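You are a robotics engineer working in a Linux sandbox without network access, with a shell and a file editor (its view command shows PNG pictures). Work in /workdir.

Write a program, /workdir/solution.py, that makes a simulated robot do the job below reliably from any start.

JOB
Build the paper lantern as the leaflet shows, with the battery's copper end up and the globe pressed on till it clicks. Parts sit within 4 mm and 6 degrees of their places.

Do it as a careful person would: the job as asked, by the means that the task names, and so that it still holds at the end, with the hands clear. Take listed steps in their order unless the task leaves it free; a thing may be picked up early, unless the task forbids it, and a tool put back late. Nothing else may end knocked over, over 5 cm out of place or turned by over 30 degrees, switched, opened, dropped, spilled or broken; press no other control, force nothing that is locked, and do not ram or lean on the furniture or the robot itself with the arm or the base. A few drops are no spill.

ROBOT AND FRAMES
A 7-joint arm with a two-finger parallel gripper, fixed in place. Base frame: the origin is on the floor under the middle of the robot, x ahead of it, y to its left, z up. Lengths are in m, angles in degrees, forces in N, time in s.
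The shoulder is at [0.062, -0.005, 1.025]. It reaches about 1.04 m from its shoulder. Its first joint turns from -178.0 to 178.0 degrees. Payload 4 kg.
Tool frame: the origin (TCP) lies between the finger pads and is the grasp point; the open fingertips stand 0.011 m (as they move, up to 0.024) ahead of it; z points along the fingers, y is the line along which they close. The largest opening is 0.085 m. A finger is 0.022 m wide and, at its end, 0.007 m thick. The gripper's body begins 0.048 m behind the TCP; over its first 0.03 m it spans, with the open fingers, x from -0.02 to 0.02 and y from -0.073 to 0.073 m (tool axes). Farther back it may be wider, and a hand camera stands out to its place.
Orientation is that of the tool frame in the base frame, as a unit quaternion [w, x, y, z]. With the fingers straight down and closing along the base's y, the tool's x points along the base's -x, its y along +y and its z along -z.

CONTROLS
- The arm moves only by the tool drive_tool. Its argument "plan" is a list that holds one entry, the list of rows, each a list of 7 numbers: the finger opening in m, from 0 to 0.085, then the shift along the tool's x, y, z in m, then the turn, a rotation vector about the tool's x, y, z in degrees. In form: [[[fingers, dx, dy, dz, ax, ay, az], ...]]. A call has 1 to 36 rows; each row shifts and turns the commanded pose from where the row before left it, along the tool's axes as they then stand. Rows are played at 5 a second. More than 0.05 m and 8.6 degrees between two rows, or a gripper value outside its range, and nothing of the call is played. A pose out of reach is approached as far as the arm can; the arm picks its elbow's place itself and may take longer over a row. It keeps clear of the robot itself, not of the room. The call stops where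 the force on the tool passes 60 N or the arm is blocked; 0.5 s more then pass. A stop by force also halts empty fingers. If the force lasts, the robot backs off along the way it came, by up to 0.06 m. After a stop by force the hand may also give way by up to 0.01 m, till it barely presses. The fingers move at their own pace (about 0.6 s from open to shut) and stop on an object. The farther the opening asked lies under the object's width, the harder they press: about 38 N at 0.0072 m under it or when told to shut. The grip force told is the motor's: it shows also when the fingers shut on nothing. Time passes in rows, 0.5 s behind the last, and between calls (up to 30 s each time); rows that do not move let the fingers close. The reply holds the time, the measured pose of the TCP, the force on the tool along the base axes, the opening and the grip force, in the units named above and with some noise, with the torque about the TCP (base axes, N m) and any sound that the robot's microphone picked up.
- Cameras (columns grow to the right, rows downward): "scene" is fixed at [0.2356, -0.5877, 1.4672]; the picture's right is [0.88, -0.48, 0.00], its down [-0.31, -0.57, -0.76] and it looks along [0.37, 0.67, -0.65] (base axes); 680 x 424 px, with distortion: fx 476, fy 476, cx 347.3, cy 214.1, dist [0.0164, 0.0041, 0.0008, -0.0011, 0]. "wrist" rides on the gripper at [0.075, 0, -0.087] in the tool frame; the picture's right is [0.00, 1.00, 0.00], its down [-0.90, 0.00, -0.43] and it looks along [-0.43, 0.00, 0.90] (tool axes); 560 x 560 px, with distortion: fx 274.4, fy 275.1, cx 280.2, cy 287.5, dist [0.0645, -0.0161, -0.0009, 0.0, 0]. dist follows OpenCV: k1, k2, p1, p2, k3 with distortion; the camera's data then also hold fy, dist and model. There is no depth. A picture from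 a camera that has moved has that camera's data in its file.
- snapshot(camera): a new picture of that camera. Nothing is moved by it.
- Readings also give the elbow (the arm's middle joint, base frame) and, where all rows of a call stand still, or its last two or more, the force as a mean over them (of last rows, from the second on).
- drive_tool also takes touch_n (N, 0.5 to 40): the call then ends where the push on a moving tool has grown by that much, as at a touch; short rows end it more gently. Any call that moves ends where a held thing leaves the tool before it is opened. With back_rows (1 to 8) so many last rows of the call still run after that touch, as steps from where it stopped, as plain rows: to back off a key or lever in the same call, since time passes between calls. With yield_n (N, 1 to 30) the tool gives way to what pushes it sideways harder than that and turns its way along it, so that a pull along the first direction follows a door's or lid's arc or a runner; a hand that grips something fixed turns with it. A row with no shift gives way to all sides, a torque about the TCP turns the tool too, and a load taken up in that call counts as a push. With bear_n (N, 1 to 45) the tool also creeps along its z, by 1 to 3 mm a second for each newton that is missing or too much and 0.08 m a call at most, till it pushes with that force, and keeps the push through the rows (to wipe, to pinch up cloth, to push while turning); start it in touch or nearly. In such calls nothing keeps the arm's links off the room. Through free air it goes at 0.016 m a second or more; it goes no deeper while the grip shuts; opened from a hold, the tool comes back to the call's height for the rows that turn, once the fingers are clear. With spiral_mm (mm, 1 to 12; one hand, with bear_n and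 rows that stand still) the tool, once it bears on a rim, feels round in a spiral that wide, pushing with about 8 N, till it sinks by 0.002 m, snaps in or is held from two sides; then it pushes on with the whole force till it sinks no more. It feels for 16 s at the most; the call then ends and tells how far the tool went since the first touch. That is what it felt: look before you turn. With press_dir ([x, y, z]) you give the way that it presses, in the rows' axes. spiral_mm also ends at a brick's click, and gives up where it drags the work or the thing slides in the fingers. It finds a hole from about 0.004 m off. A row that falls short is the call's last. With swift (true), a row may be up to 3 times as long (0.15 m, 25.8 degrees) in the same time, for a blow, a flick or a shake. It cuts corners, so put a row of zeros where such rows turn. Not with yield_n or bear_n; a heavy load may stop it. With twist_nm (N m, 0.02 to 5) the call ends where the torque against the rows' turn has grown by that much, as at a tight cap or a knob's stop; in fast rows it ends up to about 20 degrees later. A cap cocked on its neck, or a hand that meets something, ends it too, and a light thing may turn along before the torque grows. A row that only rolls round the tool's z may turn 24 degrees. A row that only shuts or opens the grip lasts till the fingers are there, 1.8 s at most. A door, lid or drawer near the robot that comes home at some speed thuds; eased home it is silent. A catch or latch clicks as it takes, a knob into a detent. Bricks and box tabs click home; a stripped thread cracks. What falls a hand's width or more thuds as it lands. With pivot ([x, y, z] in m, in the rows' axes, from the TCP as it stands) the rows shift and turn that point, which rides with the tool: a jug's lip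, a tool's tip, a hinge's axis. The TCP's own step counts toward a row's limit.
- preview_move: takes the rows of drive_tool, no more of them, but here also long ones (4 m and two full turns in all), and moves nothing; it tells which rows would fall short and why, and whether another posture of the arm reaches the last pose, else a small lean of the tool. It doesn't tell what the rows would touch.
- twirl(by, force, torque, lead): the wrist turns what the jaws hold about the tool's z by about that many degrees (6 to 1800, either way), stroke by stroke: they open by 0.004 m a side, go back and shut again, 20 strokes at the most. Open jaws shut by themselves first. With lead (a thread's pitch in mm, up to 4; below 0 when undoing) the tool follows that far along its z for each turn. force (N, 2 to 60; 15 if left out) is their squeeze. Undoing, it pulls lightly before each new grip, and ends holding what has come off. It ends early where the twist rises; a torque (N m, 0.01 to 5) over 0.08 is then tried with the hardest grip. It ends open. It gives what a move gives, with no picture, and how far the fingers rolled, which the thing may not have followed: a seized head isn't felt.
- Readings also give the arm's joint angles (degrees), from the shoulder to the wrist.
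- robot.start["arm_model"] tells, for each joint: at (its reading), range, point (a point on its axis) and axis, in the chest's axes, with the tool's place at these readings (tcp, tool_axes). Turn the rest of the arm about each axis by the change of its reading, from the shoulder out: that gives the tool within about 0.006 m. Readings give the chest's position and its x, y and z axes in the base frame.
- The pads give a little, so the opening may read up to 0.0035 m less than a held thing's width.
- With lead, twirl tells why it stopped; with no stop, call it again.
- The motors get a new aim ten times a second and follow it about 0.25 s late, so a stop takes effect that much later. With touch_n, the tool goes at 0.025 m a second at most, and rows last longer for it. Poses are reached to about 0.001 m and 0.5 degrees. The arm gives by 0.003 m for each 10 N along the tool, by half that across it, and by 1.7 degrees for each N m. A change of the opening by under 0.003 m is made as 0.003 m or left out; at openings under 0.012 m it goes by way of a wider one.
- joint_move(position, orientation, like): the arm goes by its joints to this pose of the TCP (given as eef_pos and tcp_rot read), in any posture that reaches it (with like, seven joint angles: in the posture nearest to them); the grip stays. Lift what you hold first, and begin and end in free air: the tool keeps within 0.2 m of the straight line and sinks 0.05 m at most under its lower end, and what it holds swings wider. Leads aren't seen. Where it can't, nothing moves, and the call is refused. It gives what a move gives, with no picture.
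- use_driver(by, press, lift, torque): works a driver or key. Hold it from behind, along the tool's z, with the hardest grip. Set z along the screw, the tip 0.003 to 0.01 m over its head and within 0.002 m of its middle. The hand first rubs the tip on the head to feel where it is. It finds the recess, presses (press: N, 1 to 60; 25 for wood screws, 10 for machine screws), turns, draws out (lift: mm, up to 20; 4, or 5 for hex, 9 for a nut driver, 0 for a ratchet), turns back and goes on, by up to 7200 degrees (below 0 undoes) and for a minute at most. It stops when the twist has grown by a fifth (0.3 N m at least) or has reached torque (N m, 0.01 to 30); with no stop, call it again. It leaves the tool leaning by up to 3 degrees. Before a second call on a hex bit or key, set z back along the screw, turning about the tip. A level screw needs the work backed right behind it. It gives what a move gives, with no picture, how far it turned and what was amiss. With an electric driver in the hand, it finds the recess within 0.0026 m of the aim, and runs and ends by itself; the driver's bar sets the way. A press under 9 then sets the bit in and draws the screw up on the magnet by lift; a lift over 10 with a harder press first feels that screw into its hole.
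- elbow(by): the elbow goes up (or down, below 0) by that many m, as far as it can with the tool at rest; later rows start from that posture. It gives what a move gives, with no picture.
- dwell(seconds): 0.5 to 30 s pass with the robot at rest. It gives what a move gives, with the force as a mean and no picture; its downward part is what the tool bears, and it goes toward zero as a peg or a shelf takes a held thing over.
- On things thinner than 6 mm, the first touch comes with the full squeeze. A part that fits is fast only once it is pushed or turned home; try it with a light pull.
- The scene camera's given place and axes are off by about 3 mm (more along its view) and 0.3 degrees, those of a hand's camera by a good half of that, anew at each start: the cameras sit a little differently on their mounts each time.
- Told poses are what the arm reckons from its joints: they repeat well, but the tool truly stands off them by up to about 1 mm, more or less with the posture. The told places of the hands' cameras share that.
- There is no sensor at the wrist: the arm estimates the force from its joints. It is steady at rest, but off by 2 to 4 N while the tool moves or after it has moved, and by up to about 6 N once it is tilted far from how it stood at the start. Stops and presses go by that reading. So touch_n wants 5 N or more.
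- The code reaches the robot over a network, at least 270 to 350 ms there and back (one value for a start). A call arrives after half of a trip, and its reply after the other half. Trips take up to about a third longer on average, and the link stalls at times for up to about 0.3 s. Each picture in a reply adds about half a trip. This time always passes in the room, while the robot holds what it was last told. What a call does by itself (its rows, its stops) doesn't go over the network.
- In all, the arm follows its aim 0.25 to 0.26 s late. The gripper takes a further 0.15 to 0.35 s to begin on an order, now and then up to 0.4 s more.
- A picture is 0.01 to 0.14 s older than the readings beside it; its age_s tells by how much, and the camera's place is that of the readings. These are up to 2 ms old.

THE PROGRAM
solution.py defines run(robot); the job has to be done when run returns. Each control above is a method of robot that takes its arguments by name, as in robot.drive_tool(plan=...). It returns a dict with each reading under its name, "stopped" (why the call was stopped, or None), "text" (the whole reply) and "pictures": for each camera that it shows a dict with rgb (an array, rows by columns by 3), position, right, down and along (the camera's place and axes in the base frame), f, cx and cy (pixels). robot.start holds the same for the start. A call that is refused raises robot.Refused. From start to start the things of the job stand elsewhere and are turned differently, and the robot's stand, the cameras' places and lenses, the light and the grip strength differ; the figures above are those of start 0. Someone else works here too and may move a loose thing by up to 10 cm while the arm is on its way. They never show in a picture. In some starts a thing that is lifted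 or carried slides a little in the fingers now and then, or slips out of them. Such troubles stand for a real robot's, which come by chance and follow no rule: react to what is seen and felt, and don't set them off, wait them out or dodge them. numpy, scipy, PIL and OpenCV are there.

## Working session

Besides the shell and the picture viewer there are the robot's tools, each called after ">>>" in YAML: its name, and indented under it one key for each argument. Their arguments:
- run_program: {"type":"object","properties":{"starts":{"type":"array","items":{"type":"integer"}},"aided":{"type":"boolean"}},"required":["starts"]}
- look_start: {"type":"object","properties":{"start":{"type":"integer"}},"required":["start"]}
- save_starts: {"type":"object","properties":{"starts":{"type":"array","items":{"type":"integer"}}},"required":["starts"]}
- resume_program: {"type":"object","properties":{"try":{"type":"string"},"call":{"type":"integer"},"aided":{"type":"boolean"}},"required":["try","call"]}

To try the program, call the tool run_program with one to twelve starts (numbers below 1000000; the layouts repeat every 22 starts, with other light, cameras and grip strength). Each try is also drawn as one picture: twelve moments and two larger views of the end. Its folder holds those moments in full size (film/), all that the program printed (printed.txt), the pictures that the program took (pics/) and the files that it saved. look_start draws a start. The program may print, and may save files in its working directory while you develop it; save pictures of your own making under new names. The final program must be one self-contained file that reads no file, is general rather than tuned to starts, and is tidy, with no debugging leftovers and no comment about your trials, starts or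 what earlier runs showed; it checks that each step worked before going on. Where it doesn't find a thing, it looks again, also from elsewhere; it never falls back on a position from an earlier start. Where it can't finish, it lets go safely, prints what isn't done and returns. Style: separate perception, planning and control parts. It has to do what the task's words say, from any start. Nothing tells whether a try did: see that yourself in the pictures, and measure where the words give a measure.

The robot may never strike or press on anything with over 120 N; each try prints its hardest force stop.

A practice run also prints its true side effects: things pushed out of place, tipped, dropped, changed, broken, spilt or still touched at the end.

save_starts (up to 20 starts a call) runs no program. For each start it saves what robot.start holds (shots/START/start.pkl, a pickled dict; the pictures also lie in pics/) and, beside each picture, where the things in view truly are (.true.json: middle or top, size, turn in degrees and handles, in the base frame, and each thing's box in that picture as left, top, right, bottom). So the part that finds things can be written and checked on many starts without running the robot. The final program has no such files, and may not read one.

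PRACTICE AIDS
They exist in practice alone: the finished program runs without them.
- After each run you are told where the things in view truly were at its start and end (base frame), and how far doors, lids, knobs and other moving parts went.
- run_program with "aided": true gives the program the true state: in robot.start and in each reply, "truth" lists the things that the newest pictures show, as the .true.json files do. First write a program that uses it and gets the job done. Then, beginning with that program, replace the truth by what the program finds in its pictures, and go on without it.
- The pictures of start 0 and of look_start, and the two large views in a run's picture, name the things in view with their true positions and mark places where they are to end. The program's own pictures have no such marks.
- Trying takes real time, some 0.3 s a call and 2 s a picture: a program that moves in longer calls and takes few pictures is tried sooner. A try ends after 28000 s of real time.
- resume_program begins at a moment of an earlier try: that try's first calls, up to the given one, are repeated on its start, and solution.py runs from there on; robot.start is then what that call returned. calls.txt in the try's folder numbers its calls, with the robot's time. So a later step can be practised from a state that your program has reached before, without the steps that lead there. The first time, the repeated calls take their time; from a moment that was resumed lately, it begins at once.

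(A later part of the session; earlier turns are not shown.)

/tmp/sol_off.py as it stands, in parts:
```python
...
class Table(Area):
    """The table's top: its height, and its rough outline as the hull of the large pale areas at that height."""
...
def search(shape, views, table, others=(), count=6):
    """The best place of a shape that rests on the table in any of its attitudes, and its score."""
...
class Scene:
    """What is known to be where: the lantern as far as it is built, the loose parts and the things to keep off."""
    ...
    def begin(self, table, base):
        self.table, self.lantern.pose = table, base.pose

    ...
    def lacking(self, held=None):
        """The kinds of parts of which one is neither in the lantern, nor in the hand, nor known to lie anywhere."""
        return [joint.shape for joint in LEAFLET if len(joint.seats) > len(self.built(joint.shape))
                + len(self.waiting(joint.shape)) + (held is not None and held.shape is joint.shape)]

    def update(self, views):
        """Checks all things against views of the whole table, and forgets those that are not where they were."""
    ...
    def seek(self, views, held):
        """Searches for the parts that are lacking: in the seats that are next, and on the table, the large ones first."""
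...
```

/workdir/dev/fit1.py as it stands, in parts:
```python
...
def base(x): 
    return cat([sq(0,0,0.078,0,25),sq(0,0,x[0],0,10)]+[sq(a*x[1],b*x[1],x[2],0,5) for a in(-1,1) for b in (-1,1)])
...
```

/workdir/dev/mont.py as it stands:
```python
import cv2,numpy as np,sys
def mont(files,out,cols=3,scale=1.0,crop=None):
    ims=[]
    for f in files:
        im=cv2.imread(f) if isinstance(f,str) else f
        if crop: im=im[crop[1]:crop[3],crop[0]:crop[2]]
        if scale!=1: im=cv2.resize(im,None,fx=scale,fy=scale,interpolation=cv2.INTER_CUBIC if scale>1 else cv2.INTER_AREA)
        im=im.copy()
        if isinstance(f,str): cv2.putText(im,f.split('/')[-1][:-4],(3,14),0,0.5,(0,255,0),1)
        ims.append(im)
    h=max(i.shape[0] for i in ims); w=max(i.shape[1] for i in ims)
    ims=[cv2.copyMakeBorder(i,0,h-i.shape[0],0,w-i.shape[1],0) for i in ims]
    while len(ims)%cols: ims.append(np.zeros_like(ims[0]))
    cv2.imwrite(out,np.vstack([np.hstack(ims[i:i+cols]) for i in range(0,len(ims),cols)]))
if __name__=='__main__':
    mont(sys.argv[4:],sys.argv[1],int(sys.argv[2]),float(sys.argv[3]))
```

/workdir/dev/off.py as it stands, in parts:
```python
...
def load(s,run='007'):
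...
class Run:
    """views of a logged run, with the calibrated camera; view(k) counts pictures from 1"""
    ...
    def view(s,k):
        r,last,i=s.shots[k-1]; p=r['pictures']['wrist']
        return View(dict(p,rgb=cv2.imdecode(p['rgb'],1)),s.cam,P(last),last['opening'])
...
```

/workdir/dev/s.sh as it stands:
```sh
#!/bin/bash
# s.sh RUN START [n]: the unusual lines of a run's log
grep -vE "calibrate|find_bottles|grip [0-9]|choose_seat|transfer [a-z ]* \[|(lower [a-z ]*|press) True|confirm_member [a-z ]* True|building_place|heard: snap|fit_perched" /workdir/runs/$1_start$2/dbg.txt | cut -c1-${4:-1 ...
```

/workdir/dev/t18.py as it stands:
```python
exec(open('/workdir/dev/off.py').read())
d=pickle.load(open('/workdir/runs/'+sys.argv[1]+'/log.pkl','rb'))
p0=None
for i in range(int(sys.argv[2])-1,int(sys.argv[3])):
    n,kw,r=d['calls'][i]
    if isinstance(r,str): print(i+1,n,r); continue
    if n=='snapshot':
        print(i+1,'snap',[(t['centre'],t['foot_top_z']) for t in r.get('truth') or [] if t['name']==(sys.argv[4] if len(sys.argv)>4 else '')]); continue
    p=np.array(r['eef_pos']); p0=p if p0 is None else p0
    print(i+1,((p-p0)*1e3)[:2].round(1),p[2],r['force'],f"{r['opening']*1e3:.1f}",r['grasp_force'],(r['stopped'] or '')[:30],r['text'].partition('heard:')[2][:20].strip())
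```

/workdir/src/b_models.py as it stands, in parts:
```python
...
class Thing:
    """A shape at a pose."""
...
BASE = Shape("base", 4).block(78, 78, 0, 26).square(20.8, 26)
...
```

```bash
cd /workdir; dmesg 2>/dev/null | grep -i "out of memory" | cut -c1-170 | tail -7; sed -i 's/|fit_perched"/|fit_perched|fit_standing post|confirm_member post False|jump|\\] end "/' dev/s.sh; for s in 30 31 33 36 37 40; do echo "== $s"; dev/s.sh 019 $s 50 130 | tail -n +$(case $s in 30) echo 9;; 31) echo 10;; 33) echo 1;; 36) echo 2;; 37) echo 5;; 40) echo 7;; esac); done; grep -n "building_place\|p30\|p29" runs/019_start33/dbg.txt | cut -c1-170
```

```text
== 30
[146 t361 p49] fit_held globe 0.75 by 0.5 0.0 -2.1 -0.2 -0.5 -0.0 SLID 
[235 t566 p72] fit_held post 0.71 by -0.2 0.0 3.0 -0.0 -0.1 0.0 SLID 
[265 t633 p81] fit_held post 0.66 by 0.5 -0.0 1.7 -0.0 -0.1 -0.0 SLID 
== 31
[169 t436 p53]    stop: stopped in row 4: the held thing left the tool; the commanded pose is now the measured one z 0.881 stopped
[214 t538 p67] lower post False at 0.5 -0.1 -17.9 0.3 0.2 -0.0 F [1.1 1.4 7.4] 
[270 t665 p82] lower post False at -0.4 0.0 -17.6 0.2 -0.4 -0.2 F [2.1 1.1 6.5] 
== 33
[86 t234 p30]    stop:  z 0.9317 out of reach, approached as far as the arm can: row 8 (row 8: joint 6 at its end (1 is at the sho
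[86 t234 p30] TROUBLE the arm did not get to where it was going
[87 t235 p30]    stop:  z 0.9373 out of reach, approached as far as the arm can: row 1 (row 1: joint 6 at its end (1 is at the sho
[87 t235 p30] TROUBLE the arm did not get to where it was going
[88 t236 p30]    stop:  z 0.9428 out of reach, approached as far as the arm can: row 1 (row 1: joint 6 at its end (1 is at the sho
[88 t236 p30] TROUBLE the arm did not get to where it was going
[102 t283 p37] fit_resting base 0.45 moved 0.1 -0.1 0.0 0.0 0.0 0.2 
[106 t294 p38] lower globe False at 8.1 0.4 -4.1 -0.0 0.1 0.1 F [ 0.3 -1.2  0.8] 
[340 t856 p95] fit_resting lid 0.22 moved 4.3 -7.1 0.0 0.0 -0.0 -0.4 
[340 t856 p95] TROUBLE the lid is no longer where it was
[353 t886 p101] fit_resting lid 0.07 moved 1.4 0.1 -0.0 -0.0 -0.0 -1.3 
[353 t886 p101] confirm_member lid False 0.02 0.0 0.0 0.0 0.0 0.0 0.0 
[353 t886 p101] judge lid NOT HOME False 
[353 t886 p101] search lid 0.73 [0.496, -0.039, 0.755] lean 0 
== 36
== 37
== 40
[261 t660 p76] fit_held post 0.61 by -0.7 -0.0 3.3 0.0 0.3 -0.0 SLID 
[281 t700 p80]    stop: stopped in row 6: the held thing left the tool; the commanded pose is now the measured one z 0.9108 stoppe
[281 t700 p80] TROUBLE the panel is not in the fingers
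[296 t732 p86] confirm_member panel False 0.03 0.0 0.0 0.0 0.0 0.0 0.0 
[296 t732 p86] judge panel NOT HOME False 
[296 t732 p86] confirm_member panel False 0.25 -0.0 0.0 0.0 0.0 0.0 0.0 
[296 t732 p86] judge panel NOT HOME False 
[296 t732 p86] confirm_member panel False -0.03 0.0 0.0 0.0 0.0 0.0 0.0 
[296 t732 p86] judge panel NOT HOME False 
[296 t732 p86] confirm_member panel False 0.22 -0.0 0.0 0.0 0.0 0.0 0.0 
[296 t732 p86] judge panel NOT HOME False 
[357 t899 p99] fit_standing panel 0.75 moved 0.9 -1.0 -0.0 -0.9 0.0 0.1 
20:[74 t203 p26] building_place [0.693, 0.09, 0.74] by [-22.29  76.83  -0.    -0.    -0.     0.  ] span 0.560 
22:[83 t226 p29] grip 44.4 
23:[85 t229 p30] choose_seat [0.517, -0.223, 0.784] head 225 tilt 65 
24:[86 t234 p30]    stop:  z 0.9317 out of reach, approached as far as the arm can: row 8 (row 8: joint 6 at its end (1 is at the shoulder); short by 0.017 m and 0.0 degr
25:[86 t234 p30] TROUBLE the arm did not get to where it was going
26:[87 t235 p30]    stop:  z 0.9373 out of reach, approached as far as the arm can: row 1 (row 1: joint 6 at its end (1 is at the shoulder); short by 0.01 m and 1.0 degre
27:[87 t235 p30] TROUBLE the arm did not get to where it was going
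28:[88 t236 p30]    stop:  z 0.9428 out of reach, approached as far as the arm can: row 1 (row 1: joint 6 at its end (1 is at the shoulder); short by 0.004 m and 1.0 degr
29:[88 t236 p30] TROUBLE the arm did not get to where it was going
```

```bash
cd /workdir; cat > dev/t28.py <<'E'
exec(open('/workdir/dev/off.py').read())
import resource
def mem(): return resource.getrusage(resource.RUSAGE_SELF).ru_maxrss//1024
R=Run(sys.argv[1]); print('loaded',mem()); t0=time.time()
vs=[R.view(i) for i in range(1,11)]; b=search(BASE,vs[:6],Table(vs[:6],0.74)); print('base',mem(),round(time.time()-t0))
sc=Scene(); sc.begin(Table(vs,R.base[2,3]),Thing(BASE,R.base)); sc.update(vs); print('update',mem()); sc.seek(vs,None); print('seek',mem(),round(time.time()-t0),[s.name for s in sc.lacking()])
def size(x): return sum(size(v) for v in x.values()) if isinstance(x,dict) else x.nbytes
print({k:size(v)//1000000 for k,v in vs[0].cache.items()},vs[0].image.nbytes,vs[0].light.nbytes)
E
python3 dev/t28.py 019_start30; grep "end " runs/019_start3[0137]/dbg.txt | cut -c1-60;  python3 dev/t18.py 019_start33 83 89 | cut -c1-100; python3 - <<'E'
import pickle
d=pickle.load(open('/workdir/runs/019_start33/log.pkl','rb'))
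print(d['start']['arm_model']['range'])
for i in (82,83,85,86,87): print(d['calls'][i][2]['joint angles'],d['calls'][i][2]['eef_pos'],d['calls'][i][2]['elbow'])
E
```

```text
loaded 348
base 349 3
update 410
seek 449 49 []
{'open sight': 1, 'colours': 11, ('grain', 0.5): 2, ('grain', 1.2): 2} 3763200 3763200
runs/019_start30/dbg.txt:[400 t958 p113] end 1383 {'base': 0
runs/019_start31/dbg.txt:[408 t998 p116] end 1400 {'base': 0
runs/019_start33/dbg.txt:[86 t234 p30]    stop:  z 0.9317 ou
runs/019_start33/dbg.txt:[87 t235 p30]    stop:  z 0.9373 ou
runs/019_start33/dbg.txt:[88 t236 p30]    stop:  z 0.9428 ou
runs/019_start33/dbg.txt:[377 t950 p109] end 1345 {'base': 0
runs/019_start37/dbg.txt:[388 t975 p106] end 1361 {'base': 0
83 [0. 0.] 0.7712 [0.4, -1.0, 2.4] 44.4 38.0  
84 [-0.1  0.2] 0.8005 [-0.3, -1.8, -0.6] 44.4 37.6  
85 snap []
86 [ 0.  -0.3] 0.9317 [-0.3, -0.6, 0.1] 44.4 37.3  
87 [0.1 0.2] 0.9373 [-0.7, -1.0, 0.1] 44.4 37.5  
88 [ 0.2 -0.1] 0.9428 [-2.2, -1.3, -0.2] 44.4 38.3  
89 [-125.5  202.1] 1.1181 [0.0, -0.4, -0.2] 44.4 37.4  
[[-175.0, 175.0], [-126.0, 126.0], [-175.0, 175.0], [2.0, 145.0], [-175.0, 175.0], [-117.0, 117.0], [-175.0, 175.0]]
[18.0, 71.5, 7.7, 43.6, -4.0, 100.0, 7.0] [0.5509, 0.1263, 0.7712] [0.4409, 0.118, 1.157]
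[18.0, 69.2, 7.7, 43.4, -3.7, 102.5, 7.1] [0.5508, 0.1265, 0.8005] [0.4359, 0.1171, 1.174]
[17.5, 61.7, 7.3, 35.3, -2.6, 117.9, 7.2] [0.5509, 0.126, 0.9317] [0.4149, 0.1061, 1.224]
[17.5, 60.9, 7.3, 35.7, -2.6, 117.6, 7.2] [0.551, 0.1265, 0.9373] [0.4118, 0.105, 1.2289]
[17.6, 60.2, 7.4, 35.8, -2.4, 117.7, 7.1] [0.5511, 0.1262, 0.9428] [0.4101, 0.106, 1.2328]
```

```bash
cd /workdir && wc -l src/*.py && cat src/a_head.py src/b_models.py
```

```text
   99 src/a_head.py
  357 src/b_models.py
  588 src/c_vision.py
  231 src/d_plan.py
   77 src/e_control.py
  410 src/f_job.py
 1762 total
"""Builds the paper lantern: holder, battery, globe, four posts, four panels, top frame, lid.

Parts:  geometry and models -> perception -> planning -> control -> the job.
A pose is a 4 x 4 matrix in the base frame. Lengths are in m and angles in degrees, but the
models' tables are in mm. A part's origin is the middle of its underside, its z points up.
"""
import contextlib
import copy
import functools
import itertools

import cv2
import numpy as np
from scipy.spatial import ConvexHull
from scipy.spatial.transform import Rotation

MM = 0.001
UP = np.array([0.0, 0.0, 1.0])


class Trouble(Exception):
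    """A step did not work out; the message says which and why."""


# ======================================================================================
# Geometry
# ======================================================================================

def pose(shift=(0, 0, 0), turn=(0, 0, 0)):
    """The pose with this shift and this rotation vector."""
    matrix = np.eye(4)
    matrix[:3, :3] = cv2.Rodrigues(np.radians(np.asarray(turn, float)))[0]
    matrix[:3, 3] = shift
    return matrix


def spin(angle):
    return pose(turn=(0, 0, angle))


def pointing(place, heading, tilt=0.0):
    """The tool's pose with its x (the camera's side) toward heading, leaning away from it by tilt."""
    return pose(place, (0, 0, heading)) @ pose(turn=(0, -tilt, 0)) @ pose(turn=(180, 0, 0))


def raised(matrix, height):
    return pose(UP * height) @ matrix


def inverse(matrix):
    return np.linalg.inv(matrix)


def carry(matrix, points):
    return points @ matrix[:3, :3].T + matrix[:3, 3]


def turn_of(matrix):
    return np.degrees(Rotation.from_matrix(matrix[:3, :3]).as_rotvec())


def bearing(vector):
    return np.degrees(np.arctan2(vector[1], vector[0]))


def lean_of(matrix):
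    """The angle between a pose's z and the upright."""
    return np.degrees(np.arccos(np.clip(matrix[2, 2], -1, 1)))


def wrapped(angle, period=360):
    return (angle + period / 2) % period - period / 2


def length(vector):
    return float(np.linalg.norm(vector))


def gap(first, second):
    """The distance and the angle between two poses."""
    return length(first[:3, 3] - second[:3, 3]), length(turn_of(inverse(first) @ second))


def blend(first, second, share):
    matrix = first @ pose(turn=share * turn_of(inverse(first) @ second))
    matrix[:3, 3] = first[:3, 3] + share * (second[:3, 3] - first[:3, 3])
    return matrix


def steps(reach, step):
    """Values from -reach to reach, 0 among them."""
    count = int(round(reach / step))
    return np.arange(-count, count + 1) * step


def grid(xs, ys, zs=(0.0,)):
    return np.stack(np.meshgrid(xs, ys, zs, indexing="ij"), -1).reshape(-1, 3)


# ======================================================================================
# Models of the parts and of the hand
# ======================================================================================

class Stance:
    """A way for a shape to rest (upright, or fallen over): its attitudes, and its coloured spots and grips in them."""

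    def __init__(self, attitudes):
        self.attitudes, self.spots, self.grips = attitudes, [], []


class Shape:
    """A model, given in mm: solids (that hide and bump), edges and stances.

    folds is the number of turns about z in which it looks the same, 0 for a round thing.
    play is how far it can turn between the pads: about the tool's x, the tool's y and its own z.
    """

    def __init__(self, name, folds=1, spacing=3.0, play=(0, 6, 0)):
        self.name, self.folds, self.spacing, self.play = name, folds, spacing, play
        self.middles, self.halves, self.is_round = np.zeros((0, 3)), np.zeros((0, 3)), np.zeros(0, bool)
        self.points, self.tangents, self.seams = np.zeros((0, 3)), np.zeros((0, 3)), np.zeros((0, 3))
        self.tubes, self.domes, self.members = [], [], []
        self.stances = [Stance([np.eye(4)])]

    def solid(self, low, high, is_round=False):
        low, high = np.array(low) * MM, np.array(high) * MM
        self.middles = np.vstack([self.middles, (low + high) / 2])
        self.halves = np.vstack([self.halves, np.abs(high - low) / 2])
        self.is_round = np.append(self.is_round, is_round)
        return self

    def edge(self, start, end):
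        start, span = np.array(start, float), np.subtract(end, start)
        count = int(np.clip(length(span) / self.spacing, 2, 24))
        margin = min(0.25, 1.0 / length(span))
        self.points = np.vstack([self.points, (start + np.linspace(margin, 1 - margin, count)[:, None] * span) * MM])
        self.tangents = np.vstack([self.tangents, np.tile(span / length(span), (count, 1))])
        return self

    def loop(self, corners, z):
        for start, end in zip(corners, corners[1:] + corners[:1]):
            self.edge((*start, z), (*end, z))
        return self

    def square(self, half, z, x=0, y=0):
        return self.loop([(x + a * half, y + b * half) for a, b in CORNERS], z)

    def block(self, half_x, half_y, bottom, top):
        """A solid box with all its edges."""
        corners = [(a * half_x, b * half_y) for a, b in CORNERS]
        for corner in corners:
            self.edge((*corner, bottom), (*corner, top))
        return self.loop(corners, bottom).loop(corners, top).solid((-half_x, -half_y, bottom), (half_x, half_y, top))

    def ring(self, radius, z):
        points = circle(radius, z, max(10, int(2 * np.pi * radius / self.spacing)))
        self.points = np.vstack([self.points, points * MM])
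        self.tangents = np.vstack([self.tangents, np.cross(UP, points) / radius])
        return self

    def tube(self, radius, bottom, top):
        """A cylinder, whose outline depends on where it is seen from."""
        self.tubes.append(np.array([radius, bottom, top]) * MM)
        return self.solid((-radius, -radius, bottom), (radius, radius, top), True)

    def dome(self, radius, bottom, widest, top):
        """An ellipsoid, cut off at the bottom."""
        self.domes.append(np.array([radius, bottom, widest, top]) * MM)
        for share in (0.3, 0.6, 0.8, 0.95):
            inner, height = radius * np.sqrt(1 - share ** 2), share * (top - widest)
            self.solid((-inner, -inner, max(bottom, widest - height)), (inner, inner, widest + height), True)
        return self

    def colour(self, name, points):
        self.stances[-1].spots.append((name, np.array(points, float) * MM))
        return self

    def grip(self, point, headings, width):
        """Ways to pinch the shape from above, at this point, with the camera's side toward each heading."""
        self.stances[-1].grips += [(pointing(np.array(point) * MM, heading), width * MM) for heading in headings]
        return self

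    def fallen(self, turns, height):
        """Begins the stance of the fallen shape: turned in one of these ways, with its middle at this height."""
        self.stances.append(Stance([pose(UP * height * MM, turn) @ pose(-self.middle) for turn in turns]))
        return self

    def holding(self, members):
        """A copy that carries these things, which are placed in its frame."""
        whole = copy.copy(self)
        whole.members = list(members)
        return whole

    def middle(self):
        return ((self.middles - self.halves).min(0) + (self.middles + self.halves).max(0)) / 2

    @property
    def top(self):
        return UP * max([dome[3] for dome in self.domes] + [2 * self.middle[2]])

    def radius(self):
        """Half of the largest extent."""
        return ((self.middles + self.halves).max(0) - self.middle).max()

    def headings(self, attitude, step):
        """The turns about the upright that look different in this attitude, so fine that no point skips a step."""
        period = 360 if abs(attitude[2, 2]) < 0.99 else 360 / self.folds if self.folds else 1
        return np.linspace(0, period, int(np.ceil(np.radians(period) * self.radius / step)), endpoint=False)

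    def twins(self, matrix):
        """The poses in which the shape looks the same as in this one."""
        return [matrix @ spin(angle) for angle in np.linspace(0, 360, self.folds or 24, endpoint=False)]

    def edges(self, eye):
        """Points on the edges and on the outline seen from eye, and the piece of edge that each stands for."""
        points, tangents = [self.points], [self.tangents]
        for radius, bottom, top in self.tubes:
            cosine = radius / max(np.hypot(eye[0], eye[1]), radius)
            heights = np.linspace(bottom + MM, top - MM, max(2, int((top - bottom) / MM / self.spacing)))
            for angle in np.arctan2(eye[1], eye[0]) + np.array([1, -1]) * np.arccos(cosine):
                points.append(radius * np.array([np.cos(angle), np.sin(angle), 0]) + heights[:, None] * UP)
                tangents.append(np.tile(UP, (len(heights), 1)))
        for radius, bottom, widest, top in self.domes:
            axes = np.array([radius, radius, top - widest])
            sight = (eye - UP * widest) / axes
            plane = np.linalg.svd(sight[None])[2][[1, 2, 0]]
            spokes = circle(np.sqrt(max(1 - 1 / (sight @ sight), 0.01)), 0, 48) @ plane
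            rim = (spokes + sight / (sight @ sight)) * axes + UP * widest
            points.append(rim[rim[:, 2] > bottom])
            tangents.append(np.cross(plane[2], spokes)[rim[:, 2] > bottom] * axes / radius)
        found = [(np.vstack(points), np.vstack(tangents) * self.spacing * MM)] + [m.edges(eye) for m in self.members]
        return [np.vstack(arrays) for arrays in zip(*found)]

    def hides(self, eye, points):
        """Whether the solids lie between eye and each point."""
        halves = self.halves - 0.3 * MM
        start, way = points[:, None] - self.middles, (eye - points)[:, None] + 1e-9
        first, second = (-halves - start) / way, (halves - start) / way
        enter, leave = np.minimum(first, second).max(2), np.maximum(first, second).min(2)
        if self.is_round.any():
            a, b = (way[..., :2] ** 2).sum(2), (start * way)[..., :2].sum(2)
            root = np.sqrt(np.maximum(b * b - a * ((start[..., :2] ** 2).sum(2) - halves[:, 0] ** 2), 0))
            enter = np.where(self.is_round, np.maximum(enter, (-b - root) / a), enter)
            leave = np.where(self.is_round, np.minimum(leave, (-b + root) / a), leave)
        hidden = (np.maximum(enter, 0) < np.minimum(leave, 1)).any(1)
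        return np.any([hidden] + [member.hides(eye, points) for member in self.members], 0)

    def distance(self, points):
        """The distance of each point from the solids, below 0 inside."""
        offset = points[:, None] - self.middles
        beyond = np.abs(offset) - self.halves
        radial = np.hypot(offset[..., 0], offset[..., 1]) - self.halves[:, 0]
        beyond[:, self.is_round, :2] = radial[:, self.is_round, None] * [1, 0] - [0, 1]
        own = (np.linalg.norm(np.maximum(beyond, 0), axis=2) + np.minimum(beyond.max(2), 0)).min(1, initial=1.0)
        return np.min([own] + [member.distance(points) for member in self.members], 0)

    def skin(self):
        """Points all over the solids' surfaces, closer together on thin ones."""
        found = [member.skin() for member in self.members]
        for middle, half, is_round in zip(self.middles, self.halves, self.is_round):
            spacing = np.clip(half.min(), 0.008, 0.02)
            unit = grid(*(np.linspace(-1, 1, int(np.ceil(2 * h / spacing)) + 1) for h in half))
            unit = unit[np.abs(unit).max(1) > 0.999]
            if is_round:
                unit[:, :2] /= np.maximum(np.hypot(unit[:, :1], unit[:, 1:2]), 1)
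            found.append(middle + unit * half)
        return np.vstack(found)


class Thing:
    """A shape at a pose."""

    def __init__(self, shape, at):
        self.shape, self.pose = shape, at

    @property
    def place(self):
        return self.pose[:3, 3]

    @property
    def middle(self):
        return carry(self.pose, self.shape.middle)

    @property
    def is_upright(self):
        return lean_of(self.pose) < 15

    @property
    def stance(self):
        return self.shape.stances[0 if self.is_upright else -1]

    def at(self, other_pose):
        return Thing(self.shape, other_pose)

    def edges(self, eye):
        points, pieces = self.shape.edges(carry(inverse(self.pose), eye))
        return carry(self.pose, points), pieces @ self.pose[:3, :3].T

    def near_sight(self, eye, points):
        """Whether the lines from eye to the points may pass through the thing."""
        if self.shape.members:
            return True
        ways, offset = points - eye, self.middle - eye
        shares = np.clip(ways @ offset / (ways * ways).sum(1), 0, 1)
        return ((ways * shares[:, None] - offset) ** 2).sum(1).min() < 3 * self.shape.radius ** 2

    def hides(self, eye, points):
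        back = inverse(self.pose)
        return self.shape.hides(carry(back, eye), carry(back, points))

    def distance(self, points):
        return self.shape.distance(carry(inverse(self.pose), points))

    def skin(self):
        return carry(self.pose, self.shape.skin())


def circle(radius, z, count=8):
    angles = np.arange(count) * 2 * np.pi / count
    return np.c_[radius * np.cos(angles), radius * np.sin(angles), np.full(count, z)]


def around(half, z):
    """The corners and the middles of the sides of a square."""
    return [(a * half, b * half, z) for a in (-1, 0, 1) for b in (-1, 0, 1) if a or b]


def column(bottom, top, count=4, x=0, y=0):
    return [(x, y, z) for z in np.linspace(bottom, top, count)]


CORNERS = [(-1, -1), (1, -1), (1, 1), (-1, 1)]
QUARTERS, ALL_ROUND = range(0, 360, 90), range(0, 360, 15)
SLOTS = (-66, -22, 22, 66)          # along either stand
SOCKET = 55                         # the posts' and panels' distance from the base's middle

BASE = Shape("base", 4).block(78, 78, 0, 26).square(20.8, 26)
for _a, _b in CORNERS:
    BASE.square(9.6, 26, _a * SOCKET, _b * SOCKET)
BASE.colour("dark", around(70, 26)).colour("dark", around(35, 26)).colour("pale", around(92, 13))

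HOLDER = Shape("holder", 4, 2.5, (0, 6, 12)).block(20, 20, 0, 18).tube(19.5, 18, 44).tube(16.4, 44, 51)
HOLDER.ring(19.5, 44).ring(16.4, 51).ring(13.4, 51).grip((0, 0, 35), ALL_ROUND, 39)
HOLDER.colour("black", column(4, 30) + around(14, 6)).colour("pale", circle(52, 15))
HOLDER.fallen([(0, 90, 0)], 20).grip((0, 0, 20), QUARTERS, 40)
HOLDER.colour("dark", column(4, 38) + around(12, 9)).colour("pale", [*grid([0], (-34, 34), (5, 45)), (0, 0, -16), (0, 0, 68)])

BATTERY = Shape("battery", 0, 2.5).tube(12.8, 0, 48.5).ring(12.8, 0).ring(12.8, 36.5).ring(12.6, 48.2)
BATTERY.ring(3.5, 50).grip((0, 0, 48), ALL_ROUND, 25.6)
BATTERY.colour("warm", circle(8, 48.5, 6)).colour("pale", circle(25, 48)).colour("pale", circle(36, 30))
BATTERY.fallen([(0, 90, 0)], 12.8).grip((0, 0, 32), ALL_ROUND, 25.6)
BATTERY.colour("blue", column(6, 28)).colour("warm", column(41, 46, 3)).colour("pale", circle(26, 25))

GLOBE = Shape("globe", 0, 2.5, (8, 8, 0)).tube(20.25, 0, 26).dome(22.6, 26, 38.6, 63.4)
GLOBE.ring(20.25, 0).ring(16.8, 0).ring(20.25, 26)
GLOBE.colour("brass", np.vstack([circle(12, 10, 4), circle(17, 3)])).colour("white", circle(9, 48, 4))
GLOBE.colour("pale", circle(40, 10)).grip((0, 0, 40), ALL_ROUND, 45).fallen([(0, 100, 0)], 23.9)
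GLOBE.stances[1].spots, GLOBE.stances[1].grips = GLOBE.stances[0].spots, GLOBE.stances[0].grips

POST = Shape("post", 1, 2.0, (0, 4, 0)).solid((-9, -9, 0), (9, 9, 150))        # grooved toward its x and y, down to a solid foot
_section = [(-8.8, -8.8), (8.8, -8.8), (8.8, -3.2), (4.5, -3.2), (4.5, 3.2), (8.8, 3.2),
            (8.8, 8.8), (3.2, 8.8), (3.2, 4.5), (-3.2, 4.5), (-3.2, 8.8), (-8.8, 8.8)]
POST.loop(_section, 149.8).square(8.8, 0).edge((8.8, -3.2, 18), (8.8, 3.2, 18)).edge((-3.2, 8.8, 18), (3.2, 8.8, 18))
for _x, _y in _section:
    if 8.8 in (abs(_x), abs(_y)):
        POST.edge((_x, _y, 0 if abs(_x) == abs(_y) else 18), (_x, _y, 150))
POST.colour("wood", column(30, 145, 6)).colour("pale", circle(28, 60)).grip((0, 0, 132), QUARTERS, 18)
POST.fallen([(0, 90, 0), (0, -90, 0)], 9).grip((0, 0, 115), QUARTERS, 18)
POST.colour("wood", column(8, 142, 8)).colour("pale", [*circle(24, 25, 4), *circle(24, 125, 4), (0, 0, -16), (0, 0, 166)])

PANEL = Shape("panel", 2, 1.5, (0, 0, 0)).block(49.5, 2.5, 0, 131).grip((0, 0, 122), (0, 180), 5)
for _x, _z in 3 * [(49.3, 131), (-49.3, 131), (49.5, 0), (-49.5, 0)]:       # seen edge-on, its ends tell the most
    PANEL.edge((_x, -1, _z), (_x, 1, _z))
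PANEL.seams = grid((-41.5, 41.5), [0], [131]) * MM
PANEL.colour("wood", [(x, 0, 128) for x in (-45, -20, 20, 45)] + column(40, 110, 3, 46) + column(40, 110, 3, -46))

FRAME = Shape("top frame", 4, play=(0, 12, 0)).square(74, 20).square(74, 0).square(43.5, 20).square(43.5, 8)
for _a, _b in CORNERS:
    FRAME.edge((74 * _a, 74 * _b, 0), (74 * _a, 74 * _b, 20))
for _side in (-1, 1):
    FRAME.solid((-74, 43.5 * _side, 8), (74, 74 * _side, 20)).solid((43.5 * _side, -74, 8), (74 * _side, 74, 20))
    FRAME.solid((-74, 65 * _side, 0), (74, 74 * _side, 13)).solid((65 * _side, -74, 0), (74 * _side, 74, 13))
    FRAME.grip((0, 58.75 * _side, 16), (0, 180), 30.5).grip((58.75 * _side, 0, 16), (90, 270), 30.5)
FRAME.colour("dark", around(66, 20)).colour("dark", around(52, 20))
FRAME.colour("pale", around(22, 10)).colour("pale", around(88, 10))

LID = Shape("lid", 4, play=(0, 6, 10)).block(50, 50, 7, 12).solid((-42.7, -42.7, 0), (42.7, 42.7, 8)).tube(12, 12, 30)
LID.ring(11.7, 30.7).grip((0, 0, 26.5), ALL_ROUND, 24)
LID.colour("warm", around(42, 12)).colour("dark", column(16, 28, 3)).colour("pale", around(62, 10))

POST_STAND = Shape("post stand", 2).block(92, 26, 0, 28).colour("warm", grid(SLOTS, (-18, 18), [28]))
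PANEL_STAND = Shape("panel stand", 2).block(92, 62, 0, 26).colour("warm", grid((-82, 0, 82), (-50, 0, 50), [26]))
BOTTLE = Shape("bottle", 0).solid((-36, -36, 0), (36, 36, 120), True)

POST_RACK = Shape("stand with posts", 2).block(92, 26, 0, 28)
POST_RACK.colour("wood", [point for x in SLOTS for point in column(50, 150, 4, x)])
PANEL_RACK = Shape("stand with panels", 2).block(92, 62, 0, 26)
PANEL_RACK.colour("wood", [(x, y, z) for x in SLOTS for y in (-45, 0, 45) for z in (30, 65, 100)])
for _shape in (POST_STAND, POST_RACK):
    _shape.colour("pale", [*grid((-104, 104), (-15, 15), [14]), (0, -40, 14), (0, 40, 14)])
for _shape in (PANEL_STAND, PANEL_RACK):
    _shape.colour("pale", [*grid((-108, 108), (-40, 40), [13]), (0, -76, 13), (0, 76, 13)])
for _x in SLOTS:
    POST_RACK.solid((_x - 9, -9, 28), (_x + 9, 9, 156))
    PANEL_RACK.solid((_x - 3, -49.5, 26), (_x + 3, 49.5, 137))
    for _a, _b in CORNERS:
        POST_RACK.edge((_x + 9 * _a, 9 * _b, 30), (_x + 9 * _a, 9 * _b, 100))
        PANEL_RACK.edge((_x + 3 * _a, 49.5 * _b, 28), (_x + 3 * _a, 49.5 * _b, 60))
RACKS = {POST: (POST_STAND, POST_RACK, 0), PANEL: (PANEL_STAND, PANEL_RACK, 90)}


class Joint:
    """How a kind of part sits in the lantern: its seats on the base, how deep it goes in, and what guides it."""

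    def __init__(self, shape, seats, depth, guide):
        self.shape, self.seats, self.depth, self.guide = shape, seats, depth * MM, guide


def seat_at(x, y, z):
    return pose(np.array([x, y, z]) * MM)


LEAFLET = [
    Joint(HOLDER, [seat_at(0, 0, 8)], 18, BASE),
    Joint(BATTERY, [seat_at(0, 0, 26)], 33, HOLDER),
    Joint(GLOBE, [seat_at(0, 0, 52)], 7, HOLDER),
    Joint(POST, [spin(angle) @ seat_at(-SOCKET, -SOCKET, 8) for angle in QUARTERS], 18, BASE),
    Joint(PANEL, [spin(angle) @ seat_at(0, -SOCKET, 26) for angle in QUARTERS], 132, POST),
    Joint(FRAME, [seat_at(0, 0, 149)], 9, POST),
    Joint(LID, [seat_at(0, 0, 162)], 7, FRAME),
]


def fingertip(opening):
    """How far the fingertips stand ahead of the TCP: they swing on a circle."""
    return np.sqrt(0.0572 ** 2 - (opening / 2 - 0.0059) ** 2) - 0.0329


def hand_shape(opening):
    """The fingers and the gripper's body, in the tool frame."""
    hand, half, tip = Shape("hand"), opening / MM / 2, fingertip(opening) / MM
    for side in (-1, 1):
        hand.solid((-11.5, side * (half - 0.3), tip - 38), (11.5, side * (half + 8), tip + 0.5))
        hand.solid((-12.5, side * (half + 6), tip - 45), (12.5, side * (half + 14), tip - 15))
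        hand.solid((-20, side * (half - 1), tip - 75), (20, side * (half + 18), tip - 38))
        hand.solid((-15, side * half, tip - 75), (15, side * (half + 32), tip - 45))
    hand.solid((-20, -73, -100), (20, 73, -55)).solid((-20, -45, -70), (20, 45, -48))
    return hand.solid((-40, -40, -145), (40, 40, -66), True)


WRIST = Shape("wrist").solid((-47, -47, -340), (47, 47, -145), True).solid((40, -46, -180), (88, 46, -140))
WRIST.solid((52, -24, -122), (108, 24, -76)).solid((30, -15, -140), (75, 15, -100))       # the camera
```

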